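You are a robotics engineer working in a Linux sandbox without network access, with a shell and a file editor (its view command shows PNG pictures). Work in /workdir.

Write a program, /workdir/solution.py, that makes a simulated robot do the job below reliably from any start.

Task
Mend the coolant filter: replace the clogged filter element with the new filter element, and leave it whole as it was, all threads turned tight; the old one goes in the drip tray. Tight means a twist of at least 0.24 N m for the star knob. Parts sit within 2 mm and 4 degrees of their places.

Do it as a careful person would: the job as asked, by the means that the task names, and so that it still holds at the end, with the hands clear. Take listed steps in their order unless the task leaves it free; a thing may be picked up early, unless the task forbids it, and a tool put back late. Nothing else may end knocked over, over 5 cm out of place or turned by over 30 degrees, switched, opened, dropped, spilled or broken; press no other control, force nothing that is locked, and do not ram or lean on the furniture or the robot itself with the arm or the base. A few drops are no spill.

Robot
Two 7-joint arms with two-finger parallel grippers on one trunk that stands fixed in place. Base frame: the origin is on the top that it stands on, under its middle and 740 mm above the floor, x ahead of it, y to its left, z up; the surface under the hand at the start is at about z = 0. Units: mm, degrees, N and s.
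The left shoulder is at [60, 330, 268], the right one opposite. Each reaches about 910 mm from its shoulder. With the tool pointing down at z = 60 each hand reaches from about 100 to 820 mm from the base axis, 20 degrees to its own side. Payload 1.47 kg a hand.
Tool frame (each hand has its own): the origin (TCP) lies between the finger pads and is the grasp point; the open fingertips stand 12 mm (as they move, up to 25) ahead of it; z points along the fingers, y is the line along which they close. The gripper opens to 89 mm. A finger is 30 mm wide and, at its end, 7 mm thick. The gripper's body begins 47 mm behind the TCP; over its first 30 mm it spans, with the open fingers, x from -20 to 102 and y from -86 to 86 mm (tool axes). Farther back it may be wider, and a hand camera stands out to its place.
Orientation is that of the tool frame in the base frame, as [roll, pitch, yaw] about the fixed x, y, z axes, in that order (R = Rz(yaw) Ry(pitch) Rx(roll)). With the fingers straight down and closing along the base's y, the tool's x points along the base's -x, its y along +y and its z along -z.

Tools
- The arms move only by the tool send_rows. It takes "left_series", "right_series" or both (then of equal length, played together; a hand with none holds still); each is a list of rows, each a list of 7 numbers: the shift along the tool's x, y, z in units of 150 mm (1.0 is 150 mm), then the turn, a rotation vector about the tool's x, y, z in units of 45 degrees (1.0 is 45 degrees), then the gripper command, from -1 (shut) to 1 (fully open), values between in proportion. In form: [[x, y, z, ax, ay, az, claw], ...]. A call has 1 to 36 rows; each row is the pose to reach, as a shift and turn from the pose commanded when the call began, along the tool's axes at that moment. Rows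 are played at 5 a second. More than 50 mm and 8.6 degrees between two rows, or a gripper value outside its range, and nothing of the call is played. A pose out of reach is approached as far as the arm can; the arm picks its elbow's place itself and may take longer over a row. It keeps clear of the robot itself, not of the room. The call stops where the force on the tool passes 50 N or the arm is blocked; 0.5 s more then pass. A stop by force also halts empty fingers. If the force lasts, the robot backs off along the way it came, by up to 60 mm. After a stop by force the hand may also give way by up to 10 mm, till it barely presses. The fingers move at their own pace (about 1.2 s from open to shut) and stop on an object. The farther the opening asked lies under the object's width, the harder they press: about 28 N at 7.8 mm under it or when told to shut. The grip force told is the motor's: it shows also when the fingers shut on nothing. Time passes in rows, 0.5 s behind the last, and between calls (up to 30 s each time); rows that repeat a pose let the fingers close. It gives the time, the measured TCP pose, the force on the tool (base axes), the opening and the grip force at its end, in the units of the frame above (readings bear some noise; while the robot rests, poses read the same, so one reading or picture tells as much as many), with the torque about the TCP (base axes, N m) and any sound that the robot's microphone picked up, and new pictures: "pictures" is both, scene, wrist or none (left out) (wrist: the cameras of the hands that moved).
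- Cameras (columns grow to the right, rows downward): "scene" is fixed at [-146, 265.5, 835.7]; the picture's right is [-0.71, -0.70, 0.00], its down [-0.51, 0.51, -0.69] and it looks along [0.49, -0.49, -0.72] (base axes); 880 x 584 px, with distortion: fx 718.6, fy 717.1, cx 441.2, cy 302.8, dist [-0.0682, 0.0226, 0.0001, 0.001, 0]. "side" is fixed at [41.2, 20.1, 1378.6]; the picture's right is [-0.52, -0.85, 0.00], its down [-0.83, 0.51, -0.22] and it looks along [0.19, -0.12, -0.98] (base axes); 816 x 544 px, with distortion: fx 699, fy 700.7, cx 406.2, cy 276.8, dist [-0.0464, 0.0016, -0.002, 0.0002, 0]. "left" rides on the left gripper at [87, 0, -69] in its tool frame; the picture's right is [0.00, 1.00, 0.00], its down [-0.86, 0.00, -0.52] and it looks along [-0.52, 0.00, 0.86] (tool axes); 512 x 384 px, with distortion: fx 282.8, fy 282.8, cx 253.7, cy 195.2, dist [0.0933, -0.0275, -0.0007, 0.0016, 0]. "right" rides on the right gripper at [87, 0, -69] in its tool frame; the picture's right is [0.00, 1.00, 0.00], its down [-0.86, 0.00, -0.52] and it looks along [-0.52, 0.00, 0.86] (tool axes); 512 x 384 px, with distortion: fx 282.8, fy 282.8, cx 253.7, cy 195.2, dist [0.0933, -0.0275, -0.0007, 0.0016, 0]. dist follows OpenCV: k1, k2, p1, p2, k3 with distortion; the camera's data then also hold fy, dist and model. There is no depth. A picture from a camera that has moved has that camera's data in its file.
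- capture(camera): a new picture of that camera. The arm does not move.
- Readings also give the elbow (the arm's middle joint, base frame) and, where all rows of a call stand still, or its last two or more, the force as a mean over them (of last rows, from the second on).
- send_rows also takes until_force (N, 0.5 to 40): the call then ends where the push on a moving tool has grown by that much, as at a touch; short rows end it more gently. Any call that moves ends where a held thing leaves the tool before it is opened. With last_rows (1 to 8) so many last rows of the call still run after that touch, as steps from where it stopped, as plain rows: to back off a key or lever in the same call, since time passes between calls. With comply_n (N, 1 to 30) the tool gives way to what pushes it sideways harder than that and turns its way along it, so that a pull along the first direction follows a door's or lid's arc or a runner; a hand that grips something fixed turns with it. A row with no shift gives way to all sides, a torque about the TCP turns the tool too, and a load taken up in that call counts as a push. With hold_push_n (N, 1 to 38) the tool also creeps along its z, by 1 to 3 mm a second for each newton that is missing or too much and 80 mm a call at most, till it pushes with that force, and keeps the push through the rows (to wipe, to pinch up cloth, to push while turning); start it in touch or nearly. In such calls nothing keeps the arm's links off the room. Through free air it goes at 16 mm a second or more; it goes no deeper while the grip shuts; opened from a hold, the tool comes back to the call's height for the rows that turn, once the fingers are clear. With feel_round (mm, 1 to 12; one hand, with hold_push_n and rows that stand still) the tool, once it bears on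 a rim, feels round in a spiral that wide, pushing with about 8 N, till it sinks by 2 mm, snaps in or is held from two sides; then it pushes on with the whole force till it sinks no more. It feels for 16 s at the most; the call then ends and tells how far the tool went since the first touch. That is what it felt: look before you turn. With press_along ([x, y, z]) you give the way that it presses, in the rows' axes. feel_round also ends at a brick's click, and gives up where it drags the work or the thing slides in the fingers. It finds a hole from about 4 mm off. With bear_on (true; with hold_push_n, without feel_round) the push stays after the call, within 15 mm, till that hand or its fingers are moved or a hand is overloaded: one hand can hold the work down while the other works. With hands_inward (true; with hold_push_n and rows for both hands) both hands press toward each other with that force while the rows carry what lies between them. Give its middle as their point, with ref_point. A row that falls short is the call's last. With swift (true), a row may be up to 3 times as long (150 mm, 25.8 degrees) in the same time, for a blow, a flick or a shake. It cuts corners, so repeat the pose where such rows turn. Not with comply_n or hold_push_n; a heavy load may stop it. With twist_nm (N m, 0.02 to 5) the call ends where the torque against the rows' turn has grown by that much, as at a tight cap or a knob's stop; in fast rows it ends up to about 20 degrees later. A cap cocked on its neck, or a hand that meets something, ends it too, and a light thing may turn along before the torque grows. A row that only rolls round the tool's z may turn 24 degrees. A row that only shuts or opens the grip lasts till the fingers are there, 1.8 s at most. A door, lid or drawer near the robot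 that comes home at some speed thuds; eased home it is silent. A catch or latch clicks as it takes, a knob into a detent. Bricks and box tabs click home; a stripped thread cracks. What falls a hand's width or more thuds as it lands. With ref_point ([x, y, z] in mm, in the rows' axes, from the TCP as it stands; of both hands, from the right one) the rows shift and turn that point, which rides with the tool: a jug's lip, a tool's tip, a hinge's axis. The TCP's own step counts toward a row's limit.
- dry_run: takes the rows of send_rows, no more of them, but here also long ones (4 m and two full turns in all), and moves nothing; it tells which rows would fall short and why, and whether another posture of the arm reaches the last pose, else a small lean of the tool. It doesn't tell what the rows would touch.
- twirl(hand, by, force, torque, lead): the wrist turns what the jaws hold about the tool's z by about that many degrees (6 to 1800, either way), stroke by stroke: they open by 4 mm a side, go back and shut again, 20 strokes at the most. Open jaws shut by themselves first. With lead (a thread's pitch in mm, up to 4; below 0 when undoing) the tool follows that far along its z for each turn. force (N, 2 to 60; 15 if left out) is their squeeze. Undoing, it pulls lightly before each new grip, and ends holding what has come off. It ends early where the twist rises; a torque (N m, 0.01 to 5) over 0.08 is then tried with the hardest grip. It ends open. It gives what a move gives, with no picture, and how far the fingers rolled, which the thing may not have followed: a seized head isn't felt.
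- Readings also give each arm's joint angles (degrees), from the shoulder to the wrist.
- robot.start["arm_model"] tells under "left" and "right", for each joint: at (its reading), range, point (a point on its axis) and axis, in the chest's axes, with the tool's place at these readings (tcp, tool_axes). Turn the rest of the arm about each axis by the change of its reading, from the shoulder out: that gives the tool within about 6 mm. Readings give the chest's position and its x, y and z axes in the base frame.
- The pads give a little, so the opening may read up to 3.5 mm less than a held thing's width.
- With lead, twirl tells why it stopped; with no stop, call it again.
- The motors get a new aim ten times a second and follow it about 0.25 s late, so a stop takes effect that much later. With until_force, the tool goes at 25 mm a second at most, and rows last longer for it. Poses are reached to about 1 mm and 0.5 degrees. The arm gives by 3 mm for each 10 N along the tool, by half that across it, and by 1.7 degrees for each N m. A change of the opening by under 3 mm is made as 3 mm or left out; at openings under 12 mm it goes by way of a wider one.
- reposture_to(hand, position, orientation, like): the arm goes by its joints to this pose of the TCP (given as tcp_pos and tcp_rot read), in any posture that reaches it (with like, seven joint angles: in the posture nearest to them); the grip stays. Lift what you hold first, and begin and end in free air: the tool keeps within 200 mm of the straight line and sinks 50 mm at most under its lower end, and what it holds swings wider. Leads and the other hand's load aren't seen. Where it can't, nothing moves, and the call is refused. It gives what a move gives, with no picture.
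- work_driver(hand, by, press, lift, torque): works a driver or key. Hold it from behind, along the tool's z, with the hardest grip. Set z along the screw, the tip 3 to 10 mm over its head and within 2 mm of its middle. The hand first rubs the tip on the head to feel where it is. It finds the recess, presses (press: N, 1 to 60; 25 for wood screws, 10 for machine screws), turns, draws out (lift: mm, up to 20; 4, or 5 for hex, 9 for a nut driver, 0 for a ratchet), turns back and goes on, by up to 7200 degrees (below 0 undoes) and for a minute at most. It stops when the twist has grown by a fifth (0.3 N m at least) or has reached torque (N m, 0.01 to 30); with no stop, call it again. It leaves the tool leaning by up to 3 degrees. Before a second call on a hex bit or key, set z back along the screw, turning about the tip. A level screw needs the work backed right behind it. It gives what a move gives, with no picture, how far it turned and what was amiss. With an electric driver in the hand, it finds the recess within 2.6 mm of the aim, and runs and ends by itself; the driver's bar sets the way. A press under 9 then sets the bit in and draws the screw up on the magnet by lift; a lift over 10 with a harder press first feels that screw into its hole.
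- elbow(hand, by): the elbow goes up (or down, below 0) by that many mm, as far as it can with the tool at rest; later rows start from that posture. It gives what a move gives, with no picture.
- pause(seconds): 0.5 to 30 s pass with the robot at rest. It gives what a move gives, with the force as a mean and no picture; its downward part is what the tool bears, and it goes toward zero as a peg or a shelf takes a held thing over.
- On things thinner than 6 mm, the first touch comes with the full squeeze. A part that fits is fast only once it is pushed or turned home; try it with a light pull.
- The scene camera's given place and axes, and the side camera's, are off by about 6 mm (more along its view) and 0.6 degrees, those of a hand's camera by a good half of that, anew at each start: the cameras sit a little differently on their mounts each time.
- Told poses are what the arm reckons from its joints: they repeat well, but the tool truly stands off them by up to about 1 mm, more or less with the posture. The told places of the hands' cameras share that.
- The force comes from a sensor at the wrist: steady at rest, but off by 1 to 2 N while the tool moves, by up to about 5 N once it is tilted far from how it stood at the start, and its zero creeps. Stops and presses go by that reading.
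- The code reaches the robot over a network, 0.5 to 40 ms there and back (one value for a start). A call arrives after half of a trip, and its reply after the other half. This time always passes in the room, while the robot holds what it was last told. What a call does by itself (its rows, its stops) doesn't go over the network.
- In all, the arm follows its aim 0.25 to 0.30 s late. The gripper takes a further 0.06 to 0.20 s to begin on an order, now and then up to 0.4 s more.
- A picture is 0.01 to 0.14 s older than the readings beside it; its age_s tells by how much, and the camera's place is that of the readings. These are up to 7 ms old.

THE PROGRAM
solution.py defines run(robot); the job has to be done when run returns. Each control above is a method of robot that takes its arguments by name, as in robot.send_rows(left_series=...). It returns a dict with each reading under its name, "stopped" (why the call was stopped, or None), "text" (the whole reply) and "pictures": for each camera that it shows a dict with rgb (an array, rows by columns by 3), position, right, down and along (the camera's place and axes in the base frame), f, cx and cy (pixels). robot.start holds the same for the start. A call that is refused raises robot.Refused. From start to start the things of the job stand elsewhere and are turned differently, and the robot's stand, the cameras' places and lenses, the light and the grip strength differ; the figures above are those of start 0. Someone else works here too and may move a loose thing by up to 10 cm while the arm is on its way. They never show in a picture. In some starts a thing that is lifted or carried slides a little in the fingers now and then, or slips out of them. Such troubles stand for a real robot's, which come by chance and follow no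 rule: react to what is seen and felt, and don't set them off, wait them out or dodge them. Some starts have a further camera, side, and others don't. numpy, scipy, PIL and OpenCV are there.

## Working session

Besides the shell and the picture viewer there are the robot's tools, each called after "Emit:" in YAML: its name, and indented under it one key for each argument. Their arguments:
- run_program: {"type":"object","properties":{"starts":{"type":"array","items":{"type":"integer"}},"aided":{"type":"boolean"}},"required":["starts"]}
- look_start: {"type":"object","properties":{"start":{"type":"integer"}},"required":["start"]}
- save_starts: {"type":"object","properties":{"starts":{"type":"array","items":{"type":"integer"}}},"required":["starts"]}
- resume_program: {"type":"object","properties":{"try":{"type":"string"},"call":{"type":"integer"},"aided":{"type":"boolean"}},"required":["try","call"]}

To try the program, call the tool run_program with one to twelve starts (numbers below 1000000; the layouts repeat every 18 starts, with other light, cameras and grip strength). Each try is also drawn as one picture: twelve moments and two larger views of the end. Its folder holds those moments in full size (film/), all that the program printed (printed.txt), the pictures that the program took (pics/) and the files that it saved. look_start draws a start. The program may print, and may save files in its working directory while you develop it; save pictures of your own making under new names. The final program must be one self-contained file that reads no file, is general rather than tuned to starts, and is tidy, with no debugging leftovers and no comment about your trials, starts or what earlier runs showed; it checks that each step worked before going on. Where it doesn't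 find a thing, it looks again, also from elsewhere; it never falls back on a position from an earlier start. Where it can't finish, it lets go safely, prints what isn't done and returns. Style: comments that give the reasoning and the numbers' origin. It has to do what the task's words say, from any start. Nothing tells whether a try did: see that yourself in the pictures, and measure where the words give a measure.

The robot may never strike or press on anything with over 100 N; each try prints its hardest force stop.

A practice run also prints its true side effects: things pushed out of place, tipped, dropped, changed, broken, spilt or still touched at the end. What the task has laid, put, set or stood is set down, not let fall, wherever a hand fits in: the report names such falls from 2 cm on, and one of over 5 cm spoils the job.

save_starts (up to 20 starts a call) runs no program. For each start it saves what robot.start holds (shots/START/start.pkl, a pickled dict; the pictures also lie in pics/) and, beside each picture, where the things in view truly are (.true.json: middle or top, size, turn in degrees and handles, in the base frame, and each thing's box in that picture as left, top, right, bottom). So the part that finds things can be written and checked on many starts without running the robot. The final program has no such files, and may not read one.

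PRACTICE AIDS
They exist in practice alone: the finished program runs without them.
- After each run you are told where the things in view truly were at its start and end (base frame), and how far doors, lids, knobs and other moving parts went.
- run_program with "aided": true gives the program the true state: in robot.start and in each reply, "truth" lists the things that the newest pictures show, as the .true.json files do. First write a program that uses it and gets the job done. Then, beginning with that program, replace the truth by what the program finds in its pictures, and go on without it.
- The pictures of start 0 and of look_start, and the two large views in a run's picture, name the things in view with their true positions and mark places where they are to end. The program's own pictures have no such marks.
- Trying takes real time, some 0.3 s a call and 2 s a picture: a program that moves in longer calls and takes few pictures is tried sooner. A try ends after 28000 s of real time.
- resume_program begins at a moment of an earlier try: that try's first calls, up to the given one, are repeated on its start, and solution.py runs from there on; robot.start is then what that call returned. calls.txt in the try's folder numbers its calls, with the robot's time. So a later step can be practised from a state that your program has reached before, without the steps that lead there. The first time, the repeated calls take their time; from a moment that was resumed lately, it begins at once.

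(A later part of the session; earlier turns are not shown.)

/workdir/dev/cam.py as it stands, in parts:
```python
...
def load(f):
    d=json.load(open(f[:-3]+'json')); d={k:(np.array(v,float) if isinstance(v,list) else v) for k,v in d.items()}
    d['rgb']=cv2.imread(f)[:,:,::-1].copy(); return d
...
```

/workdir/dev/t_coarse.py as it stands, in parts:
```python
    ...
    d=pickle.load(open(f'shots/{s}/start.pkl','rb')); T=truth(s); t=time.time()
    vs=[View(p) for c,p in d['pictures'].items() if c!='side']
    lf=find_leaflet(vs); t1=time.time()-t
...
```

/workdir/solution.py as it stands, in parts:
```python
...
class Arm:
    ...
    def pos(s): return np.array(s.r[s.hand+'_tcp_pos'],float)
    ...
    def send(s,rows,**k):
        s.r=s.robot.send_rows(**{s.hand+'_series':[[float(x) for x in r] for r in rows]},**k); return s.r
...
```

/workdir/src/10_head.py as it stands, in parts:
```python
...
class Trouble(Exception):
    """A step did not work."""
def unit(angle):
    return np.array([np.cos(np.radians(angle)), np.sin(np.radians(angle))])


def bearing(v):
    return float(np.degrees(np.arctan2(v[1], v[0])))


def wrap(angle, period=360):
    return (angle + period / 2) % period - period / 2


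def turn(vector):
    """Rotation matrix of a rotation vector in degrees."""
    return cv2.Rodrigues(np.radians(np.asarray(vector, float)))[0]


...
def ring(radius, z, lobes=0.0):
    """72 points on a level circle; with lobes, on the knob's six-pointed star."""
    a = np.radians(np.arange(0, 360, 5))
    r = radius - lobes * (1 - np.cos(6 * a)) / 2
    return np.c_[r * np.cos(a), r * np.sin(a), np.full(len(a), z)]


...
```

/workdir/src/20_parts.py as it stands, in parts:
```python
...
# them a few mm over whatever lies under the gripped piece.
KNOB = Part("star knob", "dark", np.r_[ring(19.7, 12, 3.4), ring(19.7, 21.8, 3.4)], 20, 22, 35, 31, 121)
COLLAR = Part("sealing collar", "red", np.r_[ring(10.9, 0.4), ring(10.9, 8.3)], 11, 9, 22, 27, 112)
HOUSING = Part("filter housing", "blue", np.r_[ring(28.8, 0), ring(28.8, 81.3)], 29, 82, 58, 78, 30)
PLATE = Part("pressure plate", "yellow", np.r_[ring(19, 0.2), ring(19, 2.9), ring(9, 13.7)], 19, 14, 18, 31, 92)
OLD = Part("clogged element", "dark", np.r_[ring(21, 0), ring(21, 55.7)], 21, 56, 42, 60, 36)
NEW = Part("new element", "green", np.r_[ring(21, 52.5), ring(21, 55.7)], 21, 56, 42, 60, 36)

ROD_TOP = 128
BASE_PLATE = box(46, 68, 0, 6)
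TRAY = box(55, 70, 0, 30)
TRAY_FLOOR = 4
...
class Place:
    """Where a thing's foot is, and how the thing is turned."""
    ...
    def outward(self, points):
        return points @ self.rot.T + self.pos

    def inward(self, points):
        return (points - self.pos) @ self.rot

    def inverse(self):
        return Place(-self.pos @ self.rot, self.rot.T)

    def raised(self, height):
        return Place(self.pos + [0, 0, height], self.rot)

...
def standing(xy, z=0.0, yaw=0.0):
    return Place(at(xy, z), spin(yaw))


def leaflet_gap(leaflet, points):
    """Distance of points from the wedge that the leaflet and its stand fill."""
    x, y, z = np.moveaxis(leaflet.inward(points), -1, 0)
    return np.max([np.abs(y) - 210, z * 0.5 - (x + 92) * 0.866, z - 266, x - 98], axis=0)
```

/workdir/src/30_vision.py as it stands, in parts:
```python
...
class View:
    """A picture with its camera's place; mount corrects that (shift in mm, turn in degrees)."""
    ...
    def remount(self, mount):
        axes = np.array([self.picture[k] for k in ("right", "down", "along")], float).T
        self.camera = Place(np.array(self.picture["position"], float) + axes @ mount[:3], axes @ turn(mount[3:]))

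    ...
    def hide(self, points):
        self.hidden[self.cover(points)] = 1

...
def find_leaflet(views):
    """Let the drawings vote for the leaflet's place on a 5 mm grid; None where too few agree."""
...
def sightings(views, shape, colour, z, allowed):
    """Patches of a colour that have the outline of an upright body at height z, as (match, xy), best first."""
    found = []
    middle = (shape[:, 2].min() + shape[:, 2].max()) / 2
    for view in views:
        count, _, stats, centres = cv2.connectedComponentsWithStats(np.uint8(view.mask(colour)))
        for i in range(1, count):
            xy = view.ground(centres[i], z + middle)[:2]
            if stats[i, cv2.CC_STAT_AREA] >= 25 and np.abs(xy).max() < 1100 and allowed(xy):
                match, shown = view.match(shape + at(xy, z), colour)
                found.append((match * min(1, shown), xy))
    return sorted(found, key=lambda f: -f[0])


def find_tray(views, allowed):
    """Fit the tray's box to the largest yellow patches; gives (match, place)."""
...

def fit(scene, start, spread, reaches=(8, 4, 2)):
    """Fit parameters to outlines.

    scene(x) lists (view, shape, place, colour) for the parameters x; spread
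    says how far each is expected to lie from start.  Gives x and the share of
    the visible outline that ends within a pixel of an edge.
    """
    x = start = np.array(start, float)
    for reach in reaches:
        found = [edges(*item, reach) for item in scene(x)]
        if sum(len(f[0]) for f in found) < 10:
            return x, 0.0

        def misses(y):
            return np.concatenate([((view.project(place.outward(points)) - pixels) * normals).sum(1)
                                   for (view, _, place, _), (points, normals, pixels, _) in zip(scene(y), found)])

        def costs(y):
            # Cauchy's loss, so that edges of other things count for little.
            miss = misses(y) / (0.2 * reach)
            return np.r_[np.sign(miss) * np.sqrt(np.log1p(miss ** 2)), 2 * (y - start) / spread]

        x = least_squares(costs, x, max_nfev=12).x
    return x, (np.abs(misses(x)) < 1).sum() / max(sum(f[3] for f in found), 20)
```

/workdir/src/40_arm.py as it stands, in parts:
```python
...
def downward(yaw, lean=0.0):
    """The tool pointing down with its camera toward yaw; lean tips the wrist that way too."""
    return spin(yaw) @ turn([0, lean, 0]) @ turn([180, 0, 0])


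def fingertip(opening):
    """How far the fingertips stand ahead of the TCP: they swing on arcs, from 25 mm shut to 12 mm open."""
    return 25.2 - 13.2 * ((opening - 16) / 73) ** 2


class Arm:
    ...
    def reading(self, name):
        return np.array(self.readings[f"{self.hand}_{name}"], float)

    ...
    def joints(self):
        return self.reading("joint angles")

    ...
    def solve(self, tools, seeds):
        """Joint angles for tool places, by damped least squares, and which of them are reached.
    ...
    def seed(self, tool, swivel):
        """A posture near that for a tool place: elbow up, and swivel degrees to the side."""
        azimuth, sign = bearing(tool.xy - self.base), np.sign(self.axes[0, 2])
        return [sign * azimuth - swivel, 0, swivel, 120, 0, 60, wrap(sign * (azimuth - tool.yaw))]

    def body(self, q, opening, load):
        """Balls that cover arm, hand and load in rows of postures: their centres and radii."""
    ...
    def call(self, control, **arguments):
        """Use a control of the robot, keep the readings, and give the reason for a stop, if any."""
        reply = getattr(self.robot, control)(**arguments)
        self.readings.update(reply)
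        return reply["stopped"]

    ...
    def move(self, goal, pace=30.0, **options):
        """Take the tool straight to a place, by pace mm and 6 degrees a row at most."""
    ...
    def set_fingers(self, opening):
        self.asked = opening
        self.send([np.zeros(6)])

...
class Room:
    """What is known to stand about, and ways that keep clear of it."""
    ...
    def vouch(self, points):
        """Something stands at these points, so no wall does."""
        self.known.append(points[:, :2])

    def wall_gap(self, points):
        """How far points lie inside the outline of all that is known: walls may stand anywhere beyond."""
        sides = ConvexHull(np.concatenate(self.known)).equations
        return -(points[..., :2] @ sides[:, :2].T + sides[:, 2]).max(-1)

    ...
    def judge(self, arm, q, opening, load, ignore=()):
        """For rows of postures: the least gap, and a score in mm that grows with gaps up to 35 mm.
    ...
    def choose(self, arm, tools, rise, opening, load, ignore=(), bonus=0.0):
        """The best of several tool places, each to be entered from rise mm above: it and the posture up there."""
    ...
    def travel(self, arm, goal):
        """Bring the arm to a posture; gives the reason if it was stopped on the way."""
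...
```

View /workdir/v/a.png

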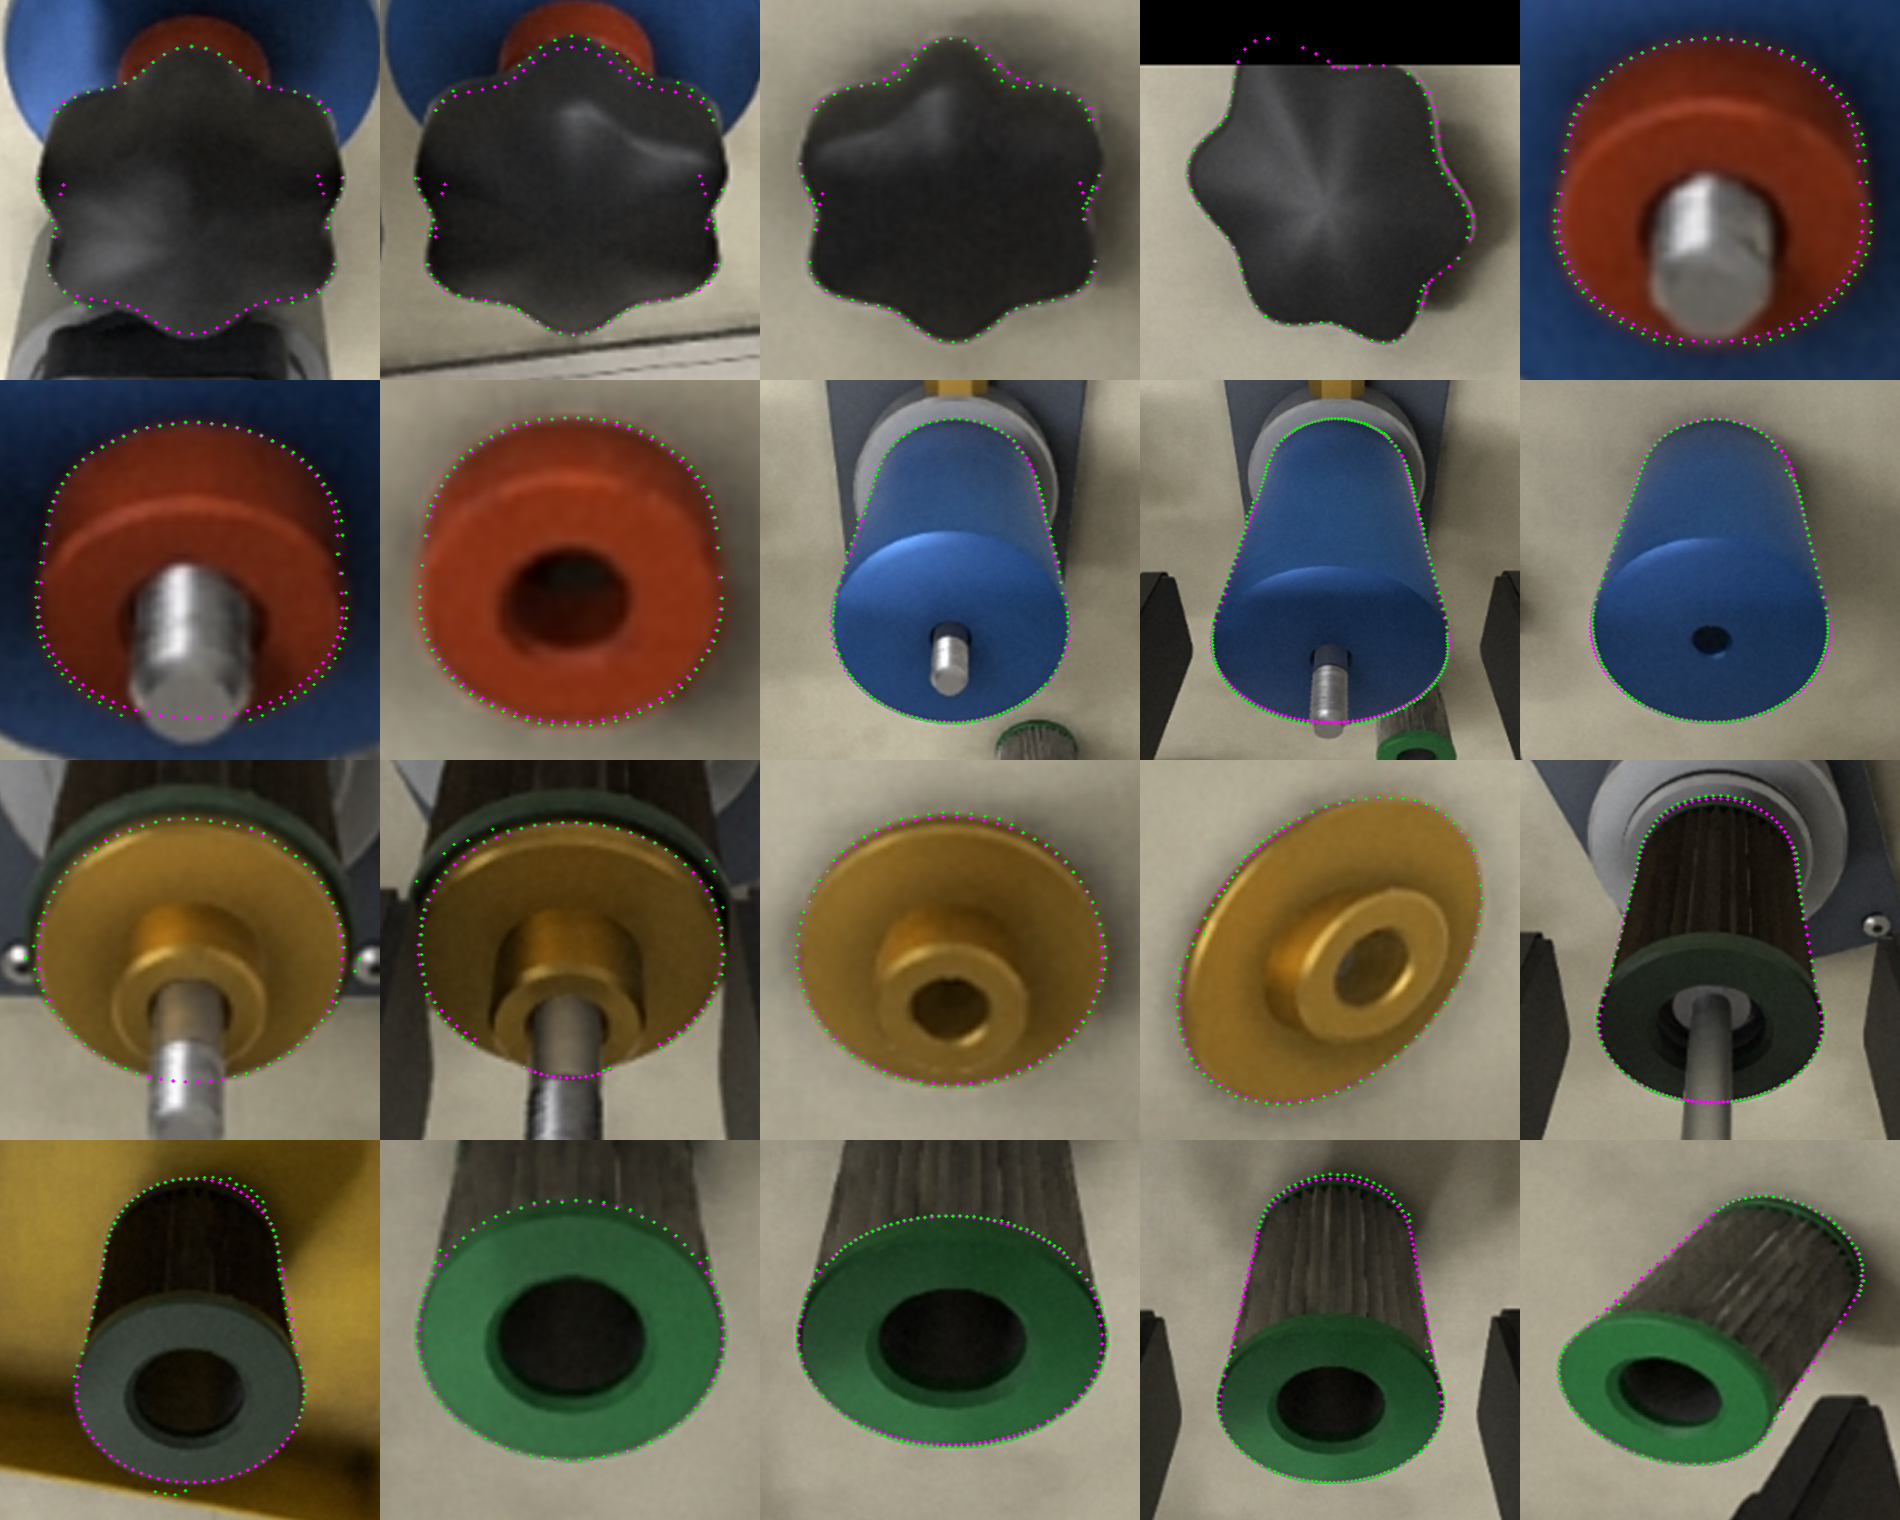

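```bash
cd /workdir; python3 - <<'EOF'
s=open('/workdir/src/20_parts.py').read()
s=s.replace("np.r_[ring(19.7, 12, 3.4), ring(19.7, 21.8, 3.4)]","np.r_[ring(19.7, 10.5, 3.4), ring(19.7, 21.8, 3.4)]")
s=s.replace("np.r_[ring(10.9, 0.4), ring(10.9, 8.3)]","np.r_[ring(11.1, 0.3), ring(11.1, 8.6)]")
s=s.replace("np.r_[ring(19, 0.2), ring(19, 2.9), ring(9, 13.7)]","np.r_[ring(19.1, 0), ring(19.1, 3), ring(9, 13.7)]")
s=s.replace("BASE_PLATE = box(46, 68, 0, 6)","BASE_PLATE = box(46.5, 68.3, 0, 6)")
open('/workdir/src/20_parts.py','w').write(s)
s=open('/workdir/src/30_vision.py').read()
s=s.replace("np.abs(xy).max() < 1100 and allowed(xy):","np.abs(xy).max() < 1100 and allowed(view, at(xy, z + middle)):")
open('/workdir/src/30_vision.py','w').write(s)
EOF
cat > src/50_job.py <<'EOF'
# --------------------------------------------------------------------- the job

class Slip(Trouble):
    """The held part has left the fingers."""


class Job:
    def __init__(self, robot):
        self.robot = robot
        readings = dict(robot.start)
        self.arm, self.idle = Arm(robot, "right", readings), Arm(robot, "left", readings)
        self.room = Room([self.arm, self.idle])
        self.mount = np.zeros(6)
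        self.filter = self.tray = None
        self.stack = [OLD, PLATE, HOUSING, COLLAR, KNOB]    # what is on the rod, from below
        self.places = {}                                    # where the parts were last seen or left

    # ---- looking

    def masked(self, picture, arm, mount):
        """A hand camera's view, without the fingers."""
        view, half, tip = View(picture, mount), arm.opening / 2, fingertip(arm.opening)
        for side in (-1, 1):
            finger = [[x, side * (half + out), tip - back] for x in (-16, 16)
                      for out, back in ((-0.5, -1), (9, -1), (-0.5, 60), (40, 60))]
            view.hide(arm.tool.outward(np.array(finger)))
        return view

    def look(self):
        self.arm.send([np.zeros(6)], pictures="wrist")
        return self.masked(self.arm.readings["pictures"]["right"], self.arm, self.mount)

    def on_bench(self, view, point):
        """Could a loose thing be at this point, or is it a drawing on the leaflet or a piece of the filter?"""
        sight = np.linspace(view.camera.pos, point, 60)
        if self.room.leaflet and leaflet_gap(self.room.leaflet, sight).min() < 0:
            return False
        return not (self.filter and (np.abs(self.filter.inward(point)[:2]) < BASE_PLATE[-1, :2]).all())

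    def note(self, part, place):
        self.places[part] = place
        self.room.posts[part] = (place.xy, part.radius, place.pos[2] + part.height)

    def note_tray(self, place):
        self.tray = place
        self.room.posts["tray"] = (place.xy, 85, 30)
        self.room.vouch(place.outward(TRAY))

    def measure(self, view, part, guess, spread):
        """An upright part's place from its outline, sought within about spread mm of a guess; None if it isn't there."""
        def place(x):
            return standing(x[:2], guess.pos[2], x[2])

        start = np.r_[guess.xy, guess.yaw]
        if part is KNOB and spread > 5:
            start[2] = max(range(0, 60, 5), key=lambda yaw: view.match(place([*guess.xy, yaw]).outward(part.shape), "dark"))
        x, share = fit(lambda x: [(view, part.shape, place(x), part.colour)], start,
                       np.array([spread, spread, 15 if part is KNOB else 0.01]), (10, 5, 2))
        return place(x) if share > 0.4 else None

    def spot(self, view, part):
        """Where a view shows a loose part standing on the bench, if it does."""
        for match, xy in sightings([view], part.shape, part.colour, 0, self.on_bench)[:3]:
            place = match > 0.45 and self.measure(view, part, standing(xy), 10)
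            if place and view.match(place.outward(part.shape), part.colour)[0] > 0.55:
                return place
        return None

    def lookouts(self):
        """Take the hand camera round the bench, high over everything, and yield its views."""
        between = (self.arm.base + self.idle.base) / 2
        for xy in (between + [280, -120], between + [280, 80], between + [330, -300]):
            for yaw in (180, 90, 270, 0):
                try:
                    self.fly([Place(at(xy, 370), downward(yaw + d)) for d in (-20, 0, 20)], 0)
                except Slip:
                    raise
                except Trouble:
                    continue
                yield self.look()

    def survey(self):
        """Find the leaflet, the filter, the new element and the tray to within some 25 mm."""
        arms = {"left": self.idle, "right": self.arm}
        views = [self.masked(picture, arms[name], self.mount) if name in arms else View(picture)
                 for name, picture in self.robot.start["pictures"].items()]
        lookouts = self.lookouts()
        while True:
            self.room.leaflet = self.room.leaflet or find_leaflet(views)
            if self.room.leaflet:
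                self.room.vouch(self.room.leaflet.outward(box(97, 210, 0, 0)))
            housings = sightings(views, HOUSING.shape, "blue", HOUSING.seat, self.on_bench)
            if not self.filter and housings and housings[0][0] > 0.35:
                self.filter = standing(housings[0][1])
                self.room.posts["filter"] = (self.filter.xy, 32, 143)
            elements = sightings(views, NEW.shape, "green", 0, self.on_bench)
            if elements and elements[0][0] > 0.5:
                self.note(NEW, standing(elements[0][1]))
            match, tray = find_tray(views, self.on_bench)
            if match > 0.55:
                self.note_tray(tray)
            if len(views) == len(self.robot.start["pictures"]):
                self.clear_idle_arm()
            found = {"leaflet": self.room.leaflet, "filter": self.filter, "tray": self.tray, NEW.name: self.places.get(NEW)}
            if all(found.values()):
                return
            views.append(next(lookouts, None))
            if views[-1] is None:
                raise Trouble("not found: " + ", ".join(name for name in found if not found[name]))

    def clear_idle_arm(self):
        """Put the left arm where the right one won't meet it over the filter."""
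        idle, goal = self.idle, self.filter.xy if self.filter else (self.arm.base + self.idle.base) / 2 + [170, 50]
        tools = [Place(at(idle.base + reach * unit(azimuth), z), downward(azimuth + yaw))
                 for azimuth in range(-90, 136, 15) for reach in (260, 340, 420) for z in (400, 540) for yaw in (0, 120)]
        q, reached = idle.solve(tools, [idle.seed(tool, 0) for tool in tools])
        centres, radii = idle.body(q, idle.opening, None)
        needed = np.array([at(goal + (self.arm.base - goal) * back, z) for back in (0, 0.2) for z in range(200, 601, 100)])
        clear = (np.linalg.norm(centres[:, :, None] - needed, axis=-1).min(2) - radii).min(1)
        gap, score = self.room.judge(idle, q, idle.opening, None)
        # The right wrist needs 120 mm round its axis; only beyond that do the walls decide.
        score += 15 * np.minimum(clear, 120) + np.minimum(clear, 200)
        self.room.travel(idle, q[np.where(reached & (gap > 0), score, -np.inf).argmax()])

    def calibrate(self):
        """Find the filter's axis and the hand camera's true place on its mount.

        Seen from several sides the filter stays put while the mount's error
        turns with the hand, so one fit tells the two apart.
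        """
        arm, views = self.arm, []
        for height, sides in ((330, (-100, 0, 100)), (215, (130, 45, -45, -130))):
            for side in sides:
                azimuth = bearing(self.filter.xy - arm.base)
                backs = np.repeat([0, 40, 80], 3)
                tools = [Place(at(self.filter.xy - back * unit(azimuth), height), downward(azimuth + side + d))
                         for back, d in zip(backs, (-20, 0, 20) * 3)]
                try:
                    self.fly(tools, 0, bonus=-0.2 * backs)
                except Trouble:
                    continue
                views.append(self.look())
                near = [xy for match, xy in sightings(views[-1:], HOUSING.shape, "blue", HOUSING.seat, lambda *_: True)
                        if match > 0.25 and np.linalg.norm(xy - self.filter.xy) < 60]
                if len(views) == 1 and near:
                    self.filter = standing(near[0])
                    self.room.posts["filter"] = (self.filter.xy, 32, 143)
        if len(views) < 3:
            raise Trouble("the filter could not be viewed from enough sides")

        def scene(x, pieces):
            for view in views:
                view.remount(x[3:])
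            return [(view, shape, standing(x[:2], z, x[2]), colour) for view in views for shape, z, colour in pieces]

        # The mount is off by about 3 mm and 0.35 degrees.
        spread = np.array([20, 20, 10, 3, 3, 3, 0.35, 0.35, 0.35])
        pieces = [(HOUSING.shape, HOUSING.seat, "blue")]
        x, _ = fit(lambda x: scene(x, pieces), np.r_[self.filter.xy, np.zeros(7)], spread, (24, 12, 6))
        x[2] = max(range(0, 180, 5), key=lambda yaw: sum(
            view.match(standing(x[:2], 0, yaw).outward(BASE_PLATE), "slate")[0] for view in views))
        pieces.append((BASE_PLATE, 0, "slate"))
        x, share = fit(lambda x: scene(x, pieces), np.r_[x[:3], np.zeros(6)], spread, first=x)
        if share < 0.4:
            raise Trouble("the filter's outline is not clear")
        self.filter, self.mount = standing(x[:2], 0, x[2]), x[3:]
        self.room.posts["filter"] = (self.filter.xy, 32, 143)
        self.room.vouch(self.filter.outward(BASE_PLATE))
        for part in self.stack:
            self.places[part] = standing(self.filter.xy, part.seat)
        self.places[KNOB] = self.measure(views[-1], KNOB, self.places[KNOB], 6) or self.places[KNOB]
        for view in views:
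            self.refresh(view)

    def refresh(self, view):
        """Bring the places of the loose parts up to date: someone may have moved them."""
        for part in [p for p in self.places if p in self.room.posts and p is not OLD]:
            place = self.spot(view, part)
            if place and np.linalg.norm(place.xy - self.places[part].xy) < 140:
                self.note(part, place)

    # ---- carrying

    def check(self, stopped=None):
        """Raise Slip if the fingers no longer hold their part."""
        if self.arm.load and abs(self.arm.opening - self.arm.load[0].width) > 5:
            raise Slip(self.arm.load[0].name + " slipped out")
        return stopped

    def fly(self, tools, rise, opening=None, ignore=(), bonus=0.0):
        """Travel to rise mm over the best of these tool places, and give that place."""
        arm = self.arm
        tool, q = self.room.choose(arm, tools, rise, opening or arm.opening, arm.load, ignore, bonus)
        if self.check(self.room.travel(arm, q)):
            raise Trouble("the arm was stopped on its way")
        return tool

    def fingers_for(self, part):
        """Some 10 mm of room on either side of the part."""
        return max(part.width + 20, 2 * part.radius + 6)

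    def hover(self, part, place):
        """Open the hand and bring it high over a part; gives the tool's place for the grip, in the part's frame."""
        self.arm.set_fingers(self.fingers_for(part))
        yaws = place.yaw + np.arange(0, 360, 60 if part is KNOB else 20)
        for leans in ((0,), (10, -10, 20, -20)):
            tools = [Place(place.pos, np.eye(3)) * self.grasp(part, yaw, lean) for lean in leans for yaw in yaws]
            try:
                tool = self.fly(tools, self.rise(part, place), ignore=self.near(part, place),
                                bonus=-np.abs(np.repeat(leans, len(yaws))))
                return place.inverse() * tool
            except Trouble:
                if leans[0]:
                    raise

    def grasp(self, part, yaw, lean):
        """The tool's place for gripping a part that stands at the origin; it leans about the pads' middle."""
        rot = downward(yaw, lean)
        return Place([0, 0, part.grip - 12] - 12 * rot[:, 2], rot)

    def rise(self, part, place):
        """From a place to where a carried part passes 25 mm over the rod."""
        return ROD_TOP + 25 + (20 if KNOB in self.stack else 0) - place.pos[2]

    def near(self, part, place):
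        """What the hand is meant to come close to at a place."""
        return (part, "filter") if np.linalg.norm(place.xy - self.filter.xy) < 10 else (part, "tray")

    def reach_for(self, part):
        """Bring the open fingers round a part; False if it wasn't where it was last seen."""
        arm, place, loose = self.arm, self.places[part], part not in self.stack
        grasp = self.hover(part, place)
        top = arm.tool
        if loose:
            view = self.look()
            self.refresh(view)
            if not self.spot(view, part):
                self.search(part)
                return False
            if np.linalg.norm(self.places[part].xy - place.xy) > 15 or (
                    part is KNOB and abs(wrap(self.places[part].yaw - place.yaw, 60)) > 10):
                return False
            place = Place(self.places[part].pos, place.rot)
        # The last look is taken with the fingertips 8 mm over the part.
        over = part.height - part.grip + fingertip(arm.opening) + 8
        arm.move((place * grasp).raised(over))
        seen = self.measure(self.look(), part, place, 3)
        if seen and np.linalg.norm(seen.xy - place.xy) < 6:
            yaw = place.yaw + (wrap(seen.yaw - place.yaw, 60) if part is KNOB else 0)
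            place = standing(seen.xy, place.pos[2], yaw)
            arm.move((place * grasp).raised(over - 4))
            if not arm.move(place * grasp, pace=4, until_force=6):
                self.places[part] = place
                return True
        arm.move(top)
        return False

    def pick(self, part):
        """Grip a part where it is, on the rod or on the bench, and lift it clear."""
        arm = self.arm
        for _ in range(6):
            if not self.reach_for(part):
                continue
            arm.set_fingers(0)
            if abs(arm.opening - part.width) < 3.5:
                return self.lift(part)
            arm.set_fingers(self.fingers_for(part))
            arm.move(arm.tool.raised(self.rise(part, self.places[part])))
        raise Trouble(f"the {part.name} could not be gripped")

    def lift(self, part):
        arm, place = self.arm, self.places[part]
        place = self.measure(self.look(), part, place, 2) or place
        held = arm.tool.inverse() * place
        held.pos[1] = 0
        arm.load = (part, held)
        self.room.posts.pop(part, None)
        if part in self.stack:
            self.stack.remove(part)
        if self.check(arm.move(arm.tool.raised(self.rise(part, place)), pace=5, until_force=15)):
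            raise Trouble(f"the {part.name} sticks")

    def regard_load(self, view):
        """See whether the part has slid in the fingers: along them, across them, or about the pads."""
        part, held = self.arm.load
        pads = Place(np.array([0, 0, 12.0]), np.eye(3))

        def place(x):
            return pads * Place(np.array([x[0], 0, x[1]]), turn([0, x[2], 0])) * pads.inverse() * held

        x, share = fit(lambda x: [(view, part.shape, self.arm.tool * place(x), part.colour)], np.zeros(3), np.array([3, 3, 5]))
        return x, share

    def bring_over(self, place):
        """Carry the load high over a place; gives the tool's place for standing it there."""
        part, held = self.arm.load
        tools = [standing(place.xy, place.pos[2], yaw) * held.inverse() for yaw in range(0, 360, 20)]
        return self.fly(tools, self.rise(part, place), ignore=self.near(part, place))

    def foot(self):
        return (self.arm.tool * self.arm.load[1]).pos

    def lower(self, tool):
        """Go down until the load bears; gives how far it is still over where the tool's place would put it."""
        for force in (3, 6):
            self.check(self.arm.move(tool.raised(-6), pace=1.5, until_force=force))
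            over = self.arm.tool.pos[2] - tool.pos[2]
            if over < 1.5:
                break
        return over

    def let_go(self):
        arm, (part, held) = self.arm, self.arm.load
        place = arm.tool * held
        arm.load = None
        arm.set_fingers(self.fingers_for(part))
        arm.move(arm.tool.raised(self.rise(part, place)))
        return place

    def free_spots(self, part):
        """Patches of bench with room for a part and for the hand round it, best first."""
        xy = np.reshape(np.mgrid[100:700:10, -600:600:10], (2, -1)).T
        points = np.c_[xy, np.full(len(xy), 15)]
        reach = np.linalg.norm(xy - self.arm.base, axis=1)
        plate = (np.abs(self.filter.inward(points)[:, :2]) - BASE_PLATE[-1, :2]).max(1)
        room = np.min([self.room.gap(points, self.arm), self.room.gap(points + [0, 0, 100], self.arm) - 30,
                       plate + 15, self.room.wall_gap(points) + 10], axis=0) - part.radius
        score = np.minimum(room, 60) + 0.2 * np.minimum(room, 100) - 0.04 * np.linalg.norm(xy - self.filter.xy, axis=1)
        score -= 0.2 * np.maximum(340 - reach, 0)
        fits = (room > 25) & (reach > 260) & (reach < 620)
        return xy[fits][np.argsort(-score[fits])]

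    def park(self):
        """Stand the load on a free patch of the bench."""
        arm, part, spoilt = self.arm, self.arm.load[0], []
        for _ in range(5):
            xy = next((xy for xy in self.free_spots(part) if all(np.linalg.norm(xy - s) > 50 for s in spoilt)), None)
            if xy is None:
                break
            spoilt.append(xy)
            tool = self.bring_over(standing(xy))
            top, view = arm.tool, self.look()
            self.regard_load(view)
            self.refresh(view)
            if self.room.gap(at(xy, 15), arm) < part.radius + 20:
                continue
            if not self.check(arm.move(tool.raised(15), pace=20)) and self.lower(tool) < 3:
                place = self.let_go()
                return self.note(part, standing(place.xy, 0, place.yaw))
            arm.move(top)
        raise Trouble(f"no room for the {part.name}")

    def discard(self):
        """Stand the load in the middle of the drip tray."""
        arm, part = self.arm, self.arm.load[0]
        for _ in range(5):
            tool = self.bring_over(standing(self.tray.xy, TRAY_FLOOR))
            view = self.look()
            self.regard_load(view)
            view.hide((arm.tool * arm.load[1]).outward(part.shape * 1.1))
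            match, tray = find_tray([view], self.on_bench)
            if match < 0.5:
                raise Trouble("tray lost")
            moved = np.linalg.norm(tray.xy - self.tray.xy)
            self.note_tray(tray)
            if moved > 12:
                continue
            if not self.check(arm.move(tool.raised(35), pace=20)) and self.lower(tool) < 3:
                return self.note(part, self.let_go())
            arm.move(tool.raised(150))
        raise Trouble("the tray's floor was not reached")

    def thread(self):
        """Put the load over the rod and down to its seat."""
        arm, (part, _) = self.arm, self.arm.load
        tool = self.bring_over(standing(self.filter.xy, part.seat))
        self.regard_load(self.look())
        self.check(arm.move(tool.raised(ROD_TOP + 5 - part.seat), pace=10))
        for _ in range(4):
            if self.lower(tool) < 1.5:
                self.let_go()
                self.stack.append(part)
                self.places[part] = standing(self.filter.xy, part.seat)
                return
            self.check(arm.send([np.zeros(6)] * 2, hold_push_n=6, feel_round=4, press_along=(-arm.tool.rot[2]).tolist()))
            tool = Place(at(arm.tool.xy, tool.pos[2]), tool.rot)
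        raise Trouble(f"the {part.name} does not go down")

    # ---- the knob

    def unscrew(self):
        arm = self.arm
        if not any(self.reach_for(KNOB) for _ in range(3)):
            raise Trouble("the knob could not be reached")
        for _ in range(6):
            stopped = arm.call("twirl", hand="right", by=-720, force=20, lead=-PITCH)
            if abs(arm.opening - KNOB.width) < 3.5:
                arm.set_fingers(0)
                self.places[KNOB] = standing(arm.tool.xy, arm.tool.pos[2] - KNOB.grip, arm.tool.yaw)
                return self.lift(KNOB)
        raise Trouble("the knob does not come off")

    def screw_on(self):
        arm = self.arm
        tool = self.bring_over(standing(self.filter.xy, ROD_TOP))
        self.regard_load(self.look())
        self.check(arm.move(tool.raised(5), pace=10))
        self.lower(tool)
        arm.load = None
        self.stack.append(KNOB)
        for _ in range(6):
            if arm.call("twirl", hand="right", by=720, force=20, lead=PITCH, torque=0.3):
                break
        self.tighten()
        arm.set_fingers(self.fingers_for(KNOB))
        arm.move(arm.tool.raised(80))

    def tighten(self):
        arm = self.arm
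        arm.set_fingers(0)
        for _ in range(12):
            twists = []
            for step in (3, 0, 0, 0):
                arm.send([[0, 0, 0, 0, 0, step]])
                twists.append(arm.reading("torque")[2])
            if np.mean(twists) > 0.42:
                return

    def search(self, part):
        for view in self.lookouts():
            place = self.spot(view, part)
            if place:
                return self.note(part, place)
        raise Trouble(f"the {part.name} is lost")

    def work(self):
        self.survey()
        self.calibrate()
        self.unscrew()
        self.park()
        for part in (COLLAR, HOUSING, PLATE):
            self.pick(part)
            self.park()
        self.pick(OLD)
        self.discard()
        for part in (NEW, PLATE, HOUSING, COLLAR):
            self.pick(part)
            self.thread()
        self.pick(KNOB)
        self.screw_on()


def run(robot):
    job = Job(robot)
    try:
        job.work()
    except Trouble as trouble:
        print("Not done:", trouble)
EOF
python3 - <<'EOF'
s=open('/workdir/src/30_vision.py').read()
s=s.replace("def fit(scene, start, spread, reaches=(8, 4, 2)):","def fit(scene, start, spread, reaches=(8, 4, 2), first=None):")
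s=s.replace("    x = start = np.array(start, float)\n","    start = np.array(start, float)\n    x = start if first is None else first\n")
open('/workdir/src/30_vision.py','w').write(s)
s=open('/workdir/src/20_parts.py').read()
s=s.replace("ROD_TOP = 128\n","ROD_TOP = 128\nPITCH = 1.25\n")
open('/workdir/src/20_parts.py','w').write(s)
EOF
cat > dev/debug.py <<'EOF'


# ======== development logging only
import functools, traceback, time as _time
np.set_printoptions(precision=1, suppress=True, linewidth=200)
_G = {'depth': 0, 'job': None}
def _fmt(v):
    if isinstance(v, Part): return v.name.split()[-1].upper() if v not in (OLD, NEW) else ('OLD' if v is OLD else 'NEW')
    if isinstance(v, Place):
        return 'P(%.1f %.1f %.1f y%.0f t%.1f)' % (*v.pos, v.yaw, np.degrees(np.arccos(min(1, abs(v.rot[2, 2])))))
    if isinstance(v, (View, Arm)): return ''
    if isinstance(v, (float, np.floating)): return '%.2f' % v
    if isinstance(v, (tuple, list)): return '(' + ' '.join(_fmt(x) for x in v[:4]) + ')' if len(v) < 7 else '..'
    return str(v)[:90]
def _truth(only=None):
    r = _G['job'].arm.readings
    return ' '.join('%s%s/%s/%s' % (t['name'].replace('filter ', '')[:9], [int(c) for c in t['centre']], int(t['yaw']), t.get('tilt')) for t in r.get('truth', []) if 'centre' in t and 'leaf' not in t['name'] and (only is None or only(t)))
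def _trace(cls, name, before=False, extra=None):
    if not hasattr(cls, name): return
    f = getattr(cls, name)
    @functools.wraps(f)
    def g(self, *a, **k):
        if isinstance(self, Job): _G['job'] = self
        pad = ' ' * _G['depth']
        if before: print(pad + '>', name, *[_fmt(x) for x in a], 'call', _G.get('n', 0))
        _G['depth'] += 1
        try: r = f(self, *a, **k)
        except Exception as e:
            print(pad + '!', name, type(e).__name__, str(e)[:150]); raise
        finally: _G['depth'] -= 1
        if not before or extra: print(pad + name, *[_fmt(x) for x in a], '=', _fmt(r), extra(self, r, a) if extra else '')
        return r
    setattr(cls, name, g)
_call = Arm.call
def _logged(self, control, **k):
    _G['n'] = _G.get('n', 0) + 1
    try: r = _call(self, control, **k)
    except self.robot.Refused as e:
        print('   REFUSED', control, str(e)[:200]); raise
    x = [l for l in self.readings['text'].split('\n') if not l.startswith(('left_', 'right_', 'chest', 'time_s', 'right joints', 'left joints', 'stopped', 'truth')) and 'picture' not in l]
    if r or x or control == 'twirl' or (self.load and abs(self.opening - self.load[0].width) > 3):
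        print(' ' * _G['depth'] + '#%d' % _G['n'], control, 't%.0f' % self.readings['time_s'], _fmt(self.tool), 'op', self.opening, 'F', self.reading('wrist_force'), (r or '')[:110].replace('(right hand): the force on the tool changed by as much as was asked; the commanded pose now lies on', 'TOUCH')[:100], str(x)[:200] if x else '')
    return r
Arm.call = _logged
for n in ('pick', 'park', 'discard', 'thread', 'unscrew', 'screw_on', 'search', 'tighten', 'recover', 'regrip'): _trace(Job, n, True)
_trace(Job, 'survey', True, lambda j, r, a: _fmt(j.filter) + _fmt(j.tray) + _fmt(j.places.get(NEW)) + _fmt(j.room.leaflet))
_trace(Job, 'calibrate', True, lambda j, r, a: _fmt(j.filter) + str(j.mount.round(2).tolist()) + _fmt(j.places[KNOB]))
_trace(Job, 'regard_load', False, lambda j, r, a: _fmt(j.arm.tool * j.arm.load[1]) + ' ' + _truth(lambda t: t['name'].split()[0][:3] == j.arm.load[0].name[:3] or t['name'] == j.arm.load[0].name) if j.arm.load else '')
_trace(Job, 'lift', False, lambda j, r, a: _fmt(j.arm.load[1]) + ' op %.1f' % j.arm.opening if j.arm.load else '')
_trace(Job, 'reach_for', False, lambda j, r, a: _fmt(j.places[a[0]]) + ' q' + str(j.arm.joints.round().astype(int)))
for n in ('lower', 'let_go', 'bring_over'): _trace(Job, n)
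_run = run
def run(robot):
    t = _time.process_time()
    try: _run(robot)
    except Exception: traceback.print_exc(); print(traceback.format_exc()[-1500:])
    print('cpu', round(_time.process_time() - t))
EOF
cat > build.sh <<'EOF'
#!/bin/bash
# build.sh [final|extra files]
cd /workdir
if [ "$1" = final ]; then cat src/*.py > solution.py; else cat src/*.py dev/debug.py "$@" > solution.py; fi
python3 -c "import ast;ast.parse(open('solution.py').read())" && wc -l solution.py
EOF
chmod +x build.sh; ./build.sh
```

```text
1097 solution.py
```

Emit:
run_program:
  starts: [0]
  aided: true

```text
start 0: the program ran to its end; ended at 430 s after 145 calls; force stops 0; side effects: cf plate is still touched; picture: runs/012_start0/film.png
truly, at the start (base frame, mm): new filter element middle [221.0, -162.0, 28.0], turned 152.0 degrees; filter housing middle [180.0, -10.0, 71.0], turned -90.0 degrees; sealing collar middle [180.0, -10.0, 116.0], turned -90.0 degrees; star knob middle [180.0, -10.0, 132.0], turned -90.0 degrees; tray top [481.0, -351.0, 4.0], turned -94.0 degrees; leaflet middle [499.0, -16.0, 133.0], turned -80.0 degrees; drip tray middle [481.0, -351.0, 15.0], turned -94.0 degrees
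truly, at the end (base frame, mm): new filter element middle [180.0, -10.0, 64.0], turned 172.0 degrees; pressure plate middle [303.0, 69.0, 160.0], turned -87.0 degrees; filter housing middle [321.0, -91.0, 41.0], turned -110.0 degrees; sealing collar middle [102.0, 150.0, 5.0], turned 171.0 degrees; star knob middle [212.0, 171.0, 11.0], turned 110.0 degrees; clogged filter element middle [485.0, -359.0, 32.0], turned -30.0 degrees; tray top [481.0, -351.0, 4.0], turned -94.0 degrees; leaflet middle [499.0, -16.0, 133.0], turned -80.0 degrees
.8 152.8 y0 t0.3) pressure [301, 70, 160]/-88/0
  #94 send_rows t334 P(300.1 69.7 30.8 y60 t0.3) op 17.7 F [ 0.   0.3 -0.4] stopped in row 12 (right hand): the force on the tool changed by as much as was asked; the commanded 
 lower P(300.2 70.0 31.1 y60 t0.5) = -0.29 
 let_go = P(300.0 69.5 -0.3 y0 t0.3) 
> pick OLD call 96
 reach_for OLD = True P(180.5 -10.9 36.0 y0 t0.0) q[  7 -24  65 152  33  44 -16]
 lift OLD = None P(-1.0 0.0 60.1 y60 t0.5) op 41.9
> discard call 106
 bring_over P(485.5 -358.7 4.0 y0 t0.0) = P(485.5 -357.7 64.1 y120 t0.5) 
 regard_load  = ([-1.4 -0.2  0.6] 0.28) P(485.6 -358.9 152.8 y60 t0.2) clogged e[485, -359, 181]/-30/0
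  #111 send_rows t366 P(485.7 -357.8 64.0 y120 t0.5) op 41.9 F [ 0.3  0.3 -0.3] stopped in row 26 (right hand): the force on the tool changed by as much as was asked; the commanded 
 lower P(485.5 -357.7 64.1 y120 t0.5) = -0.09 
 let_go = P(485.7 -358.9 3.9 y60 t0.1) 
> pick NEW call 113
 reach_for NEW = True P(221.0 -163.0 0.0 y-0 t0.0) q[ 20 -34  36 174  32  38 -15]
 lift NEW = None P(-0.2 0.0 60.6 y40 t0.1) op 41.5
> thread call 124
 bring_over P(181.1 -9.9 36.0 y0 t0.0) = P(181.2 -9.8 96.6 y60 t0.1) 
 regard_load  = ([-5.8  4.7 -3.7] 0.63) P(181.1 -10.1 152.7 y20 t0.0) new eleme[182, -10, 181]/172/0
  #129 send_rows t400 P(180.2 -10.1 143.3 y60 t0.1) op 41.5 F [-0.4  0.  -0.4] stopped in row 36 (right hand): the force on the tool changed by as much as was asked; the commanded 
  #130 send_rows t405 P(179.7 -10.1 115.0 y60 t0.4) op 41.5 F [-3.7  0.1 -1. ] stopped in row 22 (right hand): the force on the tool changed by as much as was asked; the commanded 
 lower P(181.2 -9.8 96.6 y60 t0.1) = 18.40 
 #131 send_rows t409 P(178.6 -10.7 96.7 y60 t1.2) op 41.5 F [0.  0.8 0.4] stopped in row 2 (right hand): it sank and bears again, or is held from two sides; the commanded pos ['the right tool went since the first touch: [-1.1, -0.9, -18.2]']
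  #132 send_rows t410 P(178.5 -10.7 96.7 y60 t1.2) op 41.5 F [0.2 0.4 0.1] stopped in row 2 (right hand): the force on the tool changed by as much as was asked; the commanded  
 lower P(178.6 -10.7 96.6 y60 t0.1) = 0.10 
 let_go = P(179.5 -10.3 36.1 y20 t1.1) 
> pick PLATE call 134
 reach_for PLATE = True P(301.6 69.3 0.0 y0 t0.0) q[ 56  19   2 129  -1  32   0]
 lift PLATE = None P(-0.4 0.0 31.2 y60 t0.1) op 17.7
> thread call 145
 ! bring_over Trouble the right arm finds no free way
! thread Trouble the right arm finds no free way
Not done: the right arm finds no free way
cpu 8
```

```bash
cd /workdir; cut -c1-200 runs/012_start0/printed.txt | head -75
```

```text
> survey call 0
survey = None P(170.8 -9.1 0.0 y0 t0.0)P(485.5 -358.7 0.0 y-6 t0.0)P(217.5 -166.5 0.0 y0 t0.0)P(495.0 -25.0 0.0 y8 t0.0)
> calibrate call 2
calibrate = None P(181.1 -9.9 0.0 y0 t0.0)[3.23, -0.0, 0.64, 0.1, 0.46, 0.12]P(181.0 -9.9 121.0 y60 t0.0)
> unscrew call 23
 reach_for KNOB = True P(180.9 -9.9 121.0 y60 t0.0) q[ 13 -32  54 148  31  56 -16]
 #31 twirl t119 P(179.2 -10.0 155.1 y59 t0.1) op 51.1 F [ 0.1 -0.2  0. ]  ['fingers rolled: -720.0', 'strokes: 7']
 #32 twirl t185 P(179.4 -9.8 157.6 y59 t0.7) op 51.1 F [ 0.2 -0.2 -0.2]  ['fingers rolled: -720.0', 'strokes: 6']
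 #33 twirl t237 P(178.8 -11.0 164.7 y-131 t0.4) op 34.4 F [-0.1 -0.3 -0.8] it has come off its thread and is still held ['fingers rolled: -710.0', 'strokes: 5']
 lift KNOB = None P(-2.0 0.0 31.0 y0 t0.4) op 34.4
> park call 36
   REFUSED reposture_to it found no way there; nothing moved
   REFUSED reposture_to it found no way there; nothing moved
 bring_over P(210.0 170.0 0.0 y0 t0.0) = P(210.2 172.1 31.0 y80 t0.4) 
 regard_load  = ([ 0.5  1.4 -1.3] 0.45) P(209.9 169.9 152.5 y80 t0.2) star knob[211, 171, 163]/110/1
  #43 send_rows t251 P(210.5 172.3 31.6 y80 t0.5) op 34.4 F [0.2 0.1 0.3] stopped in row 13 (right hand): the force on the tool changed by as much as was asked; the commanded 
 lower P(210.2 172.1 31.0 y80 t0.4) = 0.61 
 let_go = P(210.4 170.3 0.6 y80 t0.2) 
> pick COLLAR call 45
 reach_for COLLAR = True P(180.4 -10.9 112.0 y0 t0.0) q[ 14 -29  55 149  30  53 -14]
 lift COLLAR = None P(-0.9 0.0 28.0 y60 t0.5) op 21.7
> park call 55
 bring_over P(100.0 150.0 0.0 y0 t0.0) = P(100.9 149.3 28.0 y-40 t0.5) 
 regard_load  = ([ 0.2 -0.8  3.1] 0.59) P(99.7 150.0 153.0 y-100 t0.0) sealing c[101, 149, 158]/171/0
  #60 send_rows t277 P(101.0 149.8 27.8 y-40 t0.5) op 21.7 F [-0.2 -0.1  0.4] stopped in row 13 (right hand): the force on the tool changed by as much as was asked; the commanded 
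 lower P(100.9 149.3 28.0 y-40 t0.5) = -0.20 
 let_go = P(100.1 150.5 -0.2 y-100 t0.0) 
> pick HOUSING call 62
 reach_for HOUSING = True P(180.6 -10.1 30.0 y0 t0.0) q[  5 -29  65 151  36  48 -18]
 lift HOUSING = None P(-0.7 0.0 78.5 y60 t0.2) op 57.7
> park call 72
 bring_over P(320.0 -90.0 0.0 y0 t0.0) = P(320.7 -89.7 78.5 y40 t0.2) 
 regard_load  = ([-4.1  0.1  4.7] 0.51) P(320.1 -89.7 152.9 y-20 t0.2) housing[321, -91, 194]/-110/0
  #77 send_rows t308 P(320.8 -89.7 78.5 y41 t0.2) op 57.7 F [ 0.3  0.1 -0.2] stopped in row 12 (right hand): the force on the tool changed by as much as was asked; the commanded 
 lower P(320.7 -89.7 78.5 y40 t0.2) = 0.00 
 let_go = P(320.3 -90.5 0.0 y-20 t0.4) 
> pick PLATE call 79
 reach_for PLATE = True P(180.1 -11.1 92.0 y0 t0.0) q[ 14 -27  57 151  30  49 -14]
 lift PLATE = None P(-0.4 0.0 31.1 y60 t0.5) op 17.7
> park call 89
 bring_over P(300.0 70.0 0.0 y0 t0.0) = P(300.2 70.0 31.1 y60 t0.5) 
 regard_load  = ([-1.1  1.8 -0.2] 0.67) P(299.8 69.8 152.8 y0 t0.3) pressure [301, 70, 160]/-88/0
  #94 send_rows t334 P(300.1 69.7 30.8 y60 t0.3) op 17.7 F [ 0.   0.3 -0.4] stopped in row 12 (right hand): the force on the tool changed by as much as was asked; the commanded 
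 lower P(300.2 70.0 31.1 y60 t0.5) = -0.29 
 let_go = P(300.0 69.5 -0.3 y0 t0.3) 
> pick OLD call 96
 reach_for OLD = True P(180.5 -10.9 36.0 y0 t0.0) q[  7 -24  65 152  33  44 -16]
 lift OLD = None P(-1.0 0.0 60.1 y60 t0.5) op 41.9
> discard call 106
 bring_over P(485.5 -358.7 4.0 y0 t0.0) = P(485.5 -357.7 64.1 y120 t0.5) 
 regard_load  = ([-1.4 -0.2  0.6] 0.28) P(485.6 -358.9 152.8 y60 t0.2) clogged e[485, -359, 181]/-30/0
  #111 send_rows t366 P(485.7 -357.8 64.0 y120 t0.5) op 41.9 F [ 0.3  0.3 -0.3] stopped in row 26 (right hand): the force on the tool changed by as much as was asked; the commanded 
 lower P(485.5 -357.7 64.1 y120 t0.5) = -0.09 
 let_go = P(485.7 -358.9 3.9 y60 t0.1) 
> pick NEW call 113
 reach_for NEW = True P(221.0 -163.0 0.0 y-0 t0.0) q[ 20 -34  36 174  32  38 -15]
 lift NEW = None P(-0.2 0.0 60.6 y40 t0.1) op 41.5
> thread call 124
 bring_over P(181.1 -9.9 36.0 y0 t0.0) = P(181.2 -9.8 96.6 y60 t0.1) 
 regard_load  = ([-5.8  4.7 -3.7] 0.63) P(181.1 -10.1 152.7 y20 t0.0) new eleme[182, -10, 181]/172/0
  #129 send_rows t400 P(180.2 -10.1 143.3 y60 t0.1) op 41.5 F [-0.4  0.  -0.4] stopped in row 36 (right hand): the force on the tool changed by as much as was asked; the commanded 
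  #130 send_rows t405 P(179.7 -10.1 115.0 y60 t0.4) op 41.5 F [-3.7  0.1 -1. ] stopped in row 22 (right hand): the force on the tool changed by as much as was asked; the commanded 
 lower P(181.2 -9.8 96.6 y60 t0.1) = 18.40 
 #131 send_rows t409 P(178.6 -10.7 96.7 y60 t1.2) op 41.5 F [0.  0.8 0.4] stopped in row 2 (right hand): it sank and bears again, or is held from two sides; the commanded pos ['the right tool went sin
  #132 send_rows t410 P(178.5 -10.7 96.7 y60 t1.2) op 41.5 F [0.2 0.4 0.1] stopped in row 2 (right hand): the force on the tool changed by as much as was asked; the commanded  
 lower P(178.6 -10.7 96.6 y60 t0.1) = 0.10 
 let_go = P(179.5 -10.3 36.1 y20 t1.1) 
> pick PLATE call 134
 reach_for PLATE = True P(301.6 69.3 0.0 y0 t0.0) q[ 56  19   2 129  -1  32   0]
 lift PLATE = None P(-0.4 0.0 31.2 y60 t0.1) op 17.7
> thread call 145
 ! bring_over Trouble the right arm finds no free way
! thread Trouble the right arm finds no free way
Not done: the right arm finds no free way
cpu 8
```

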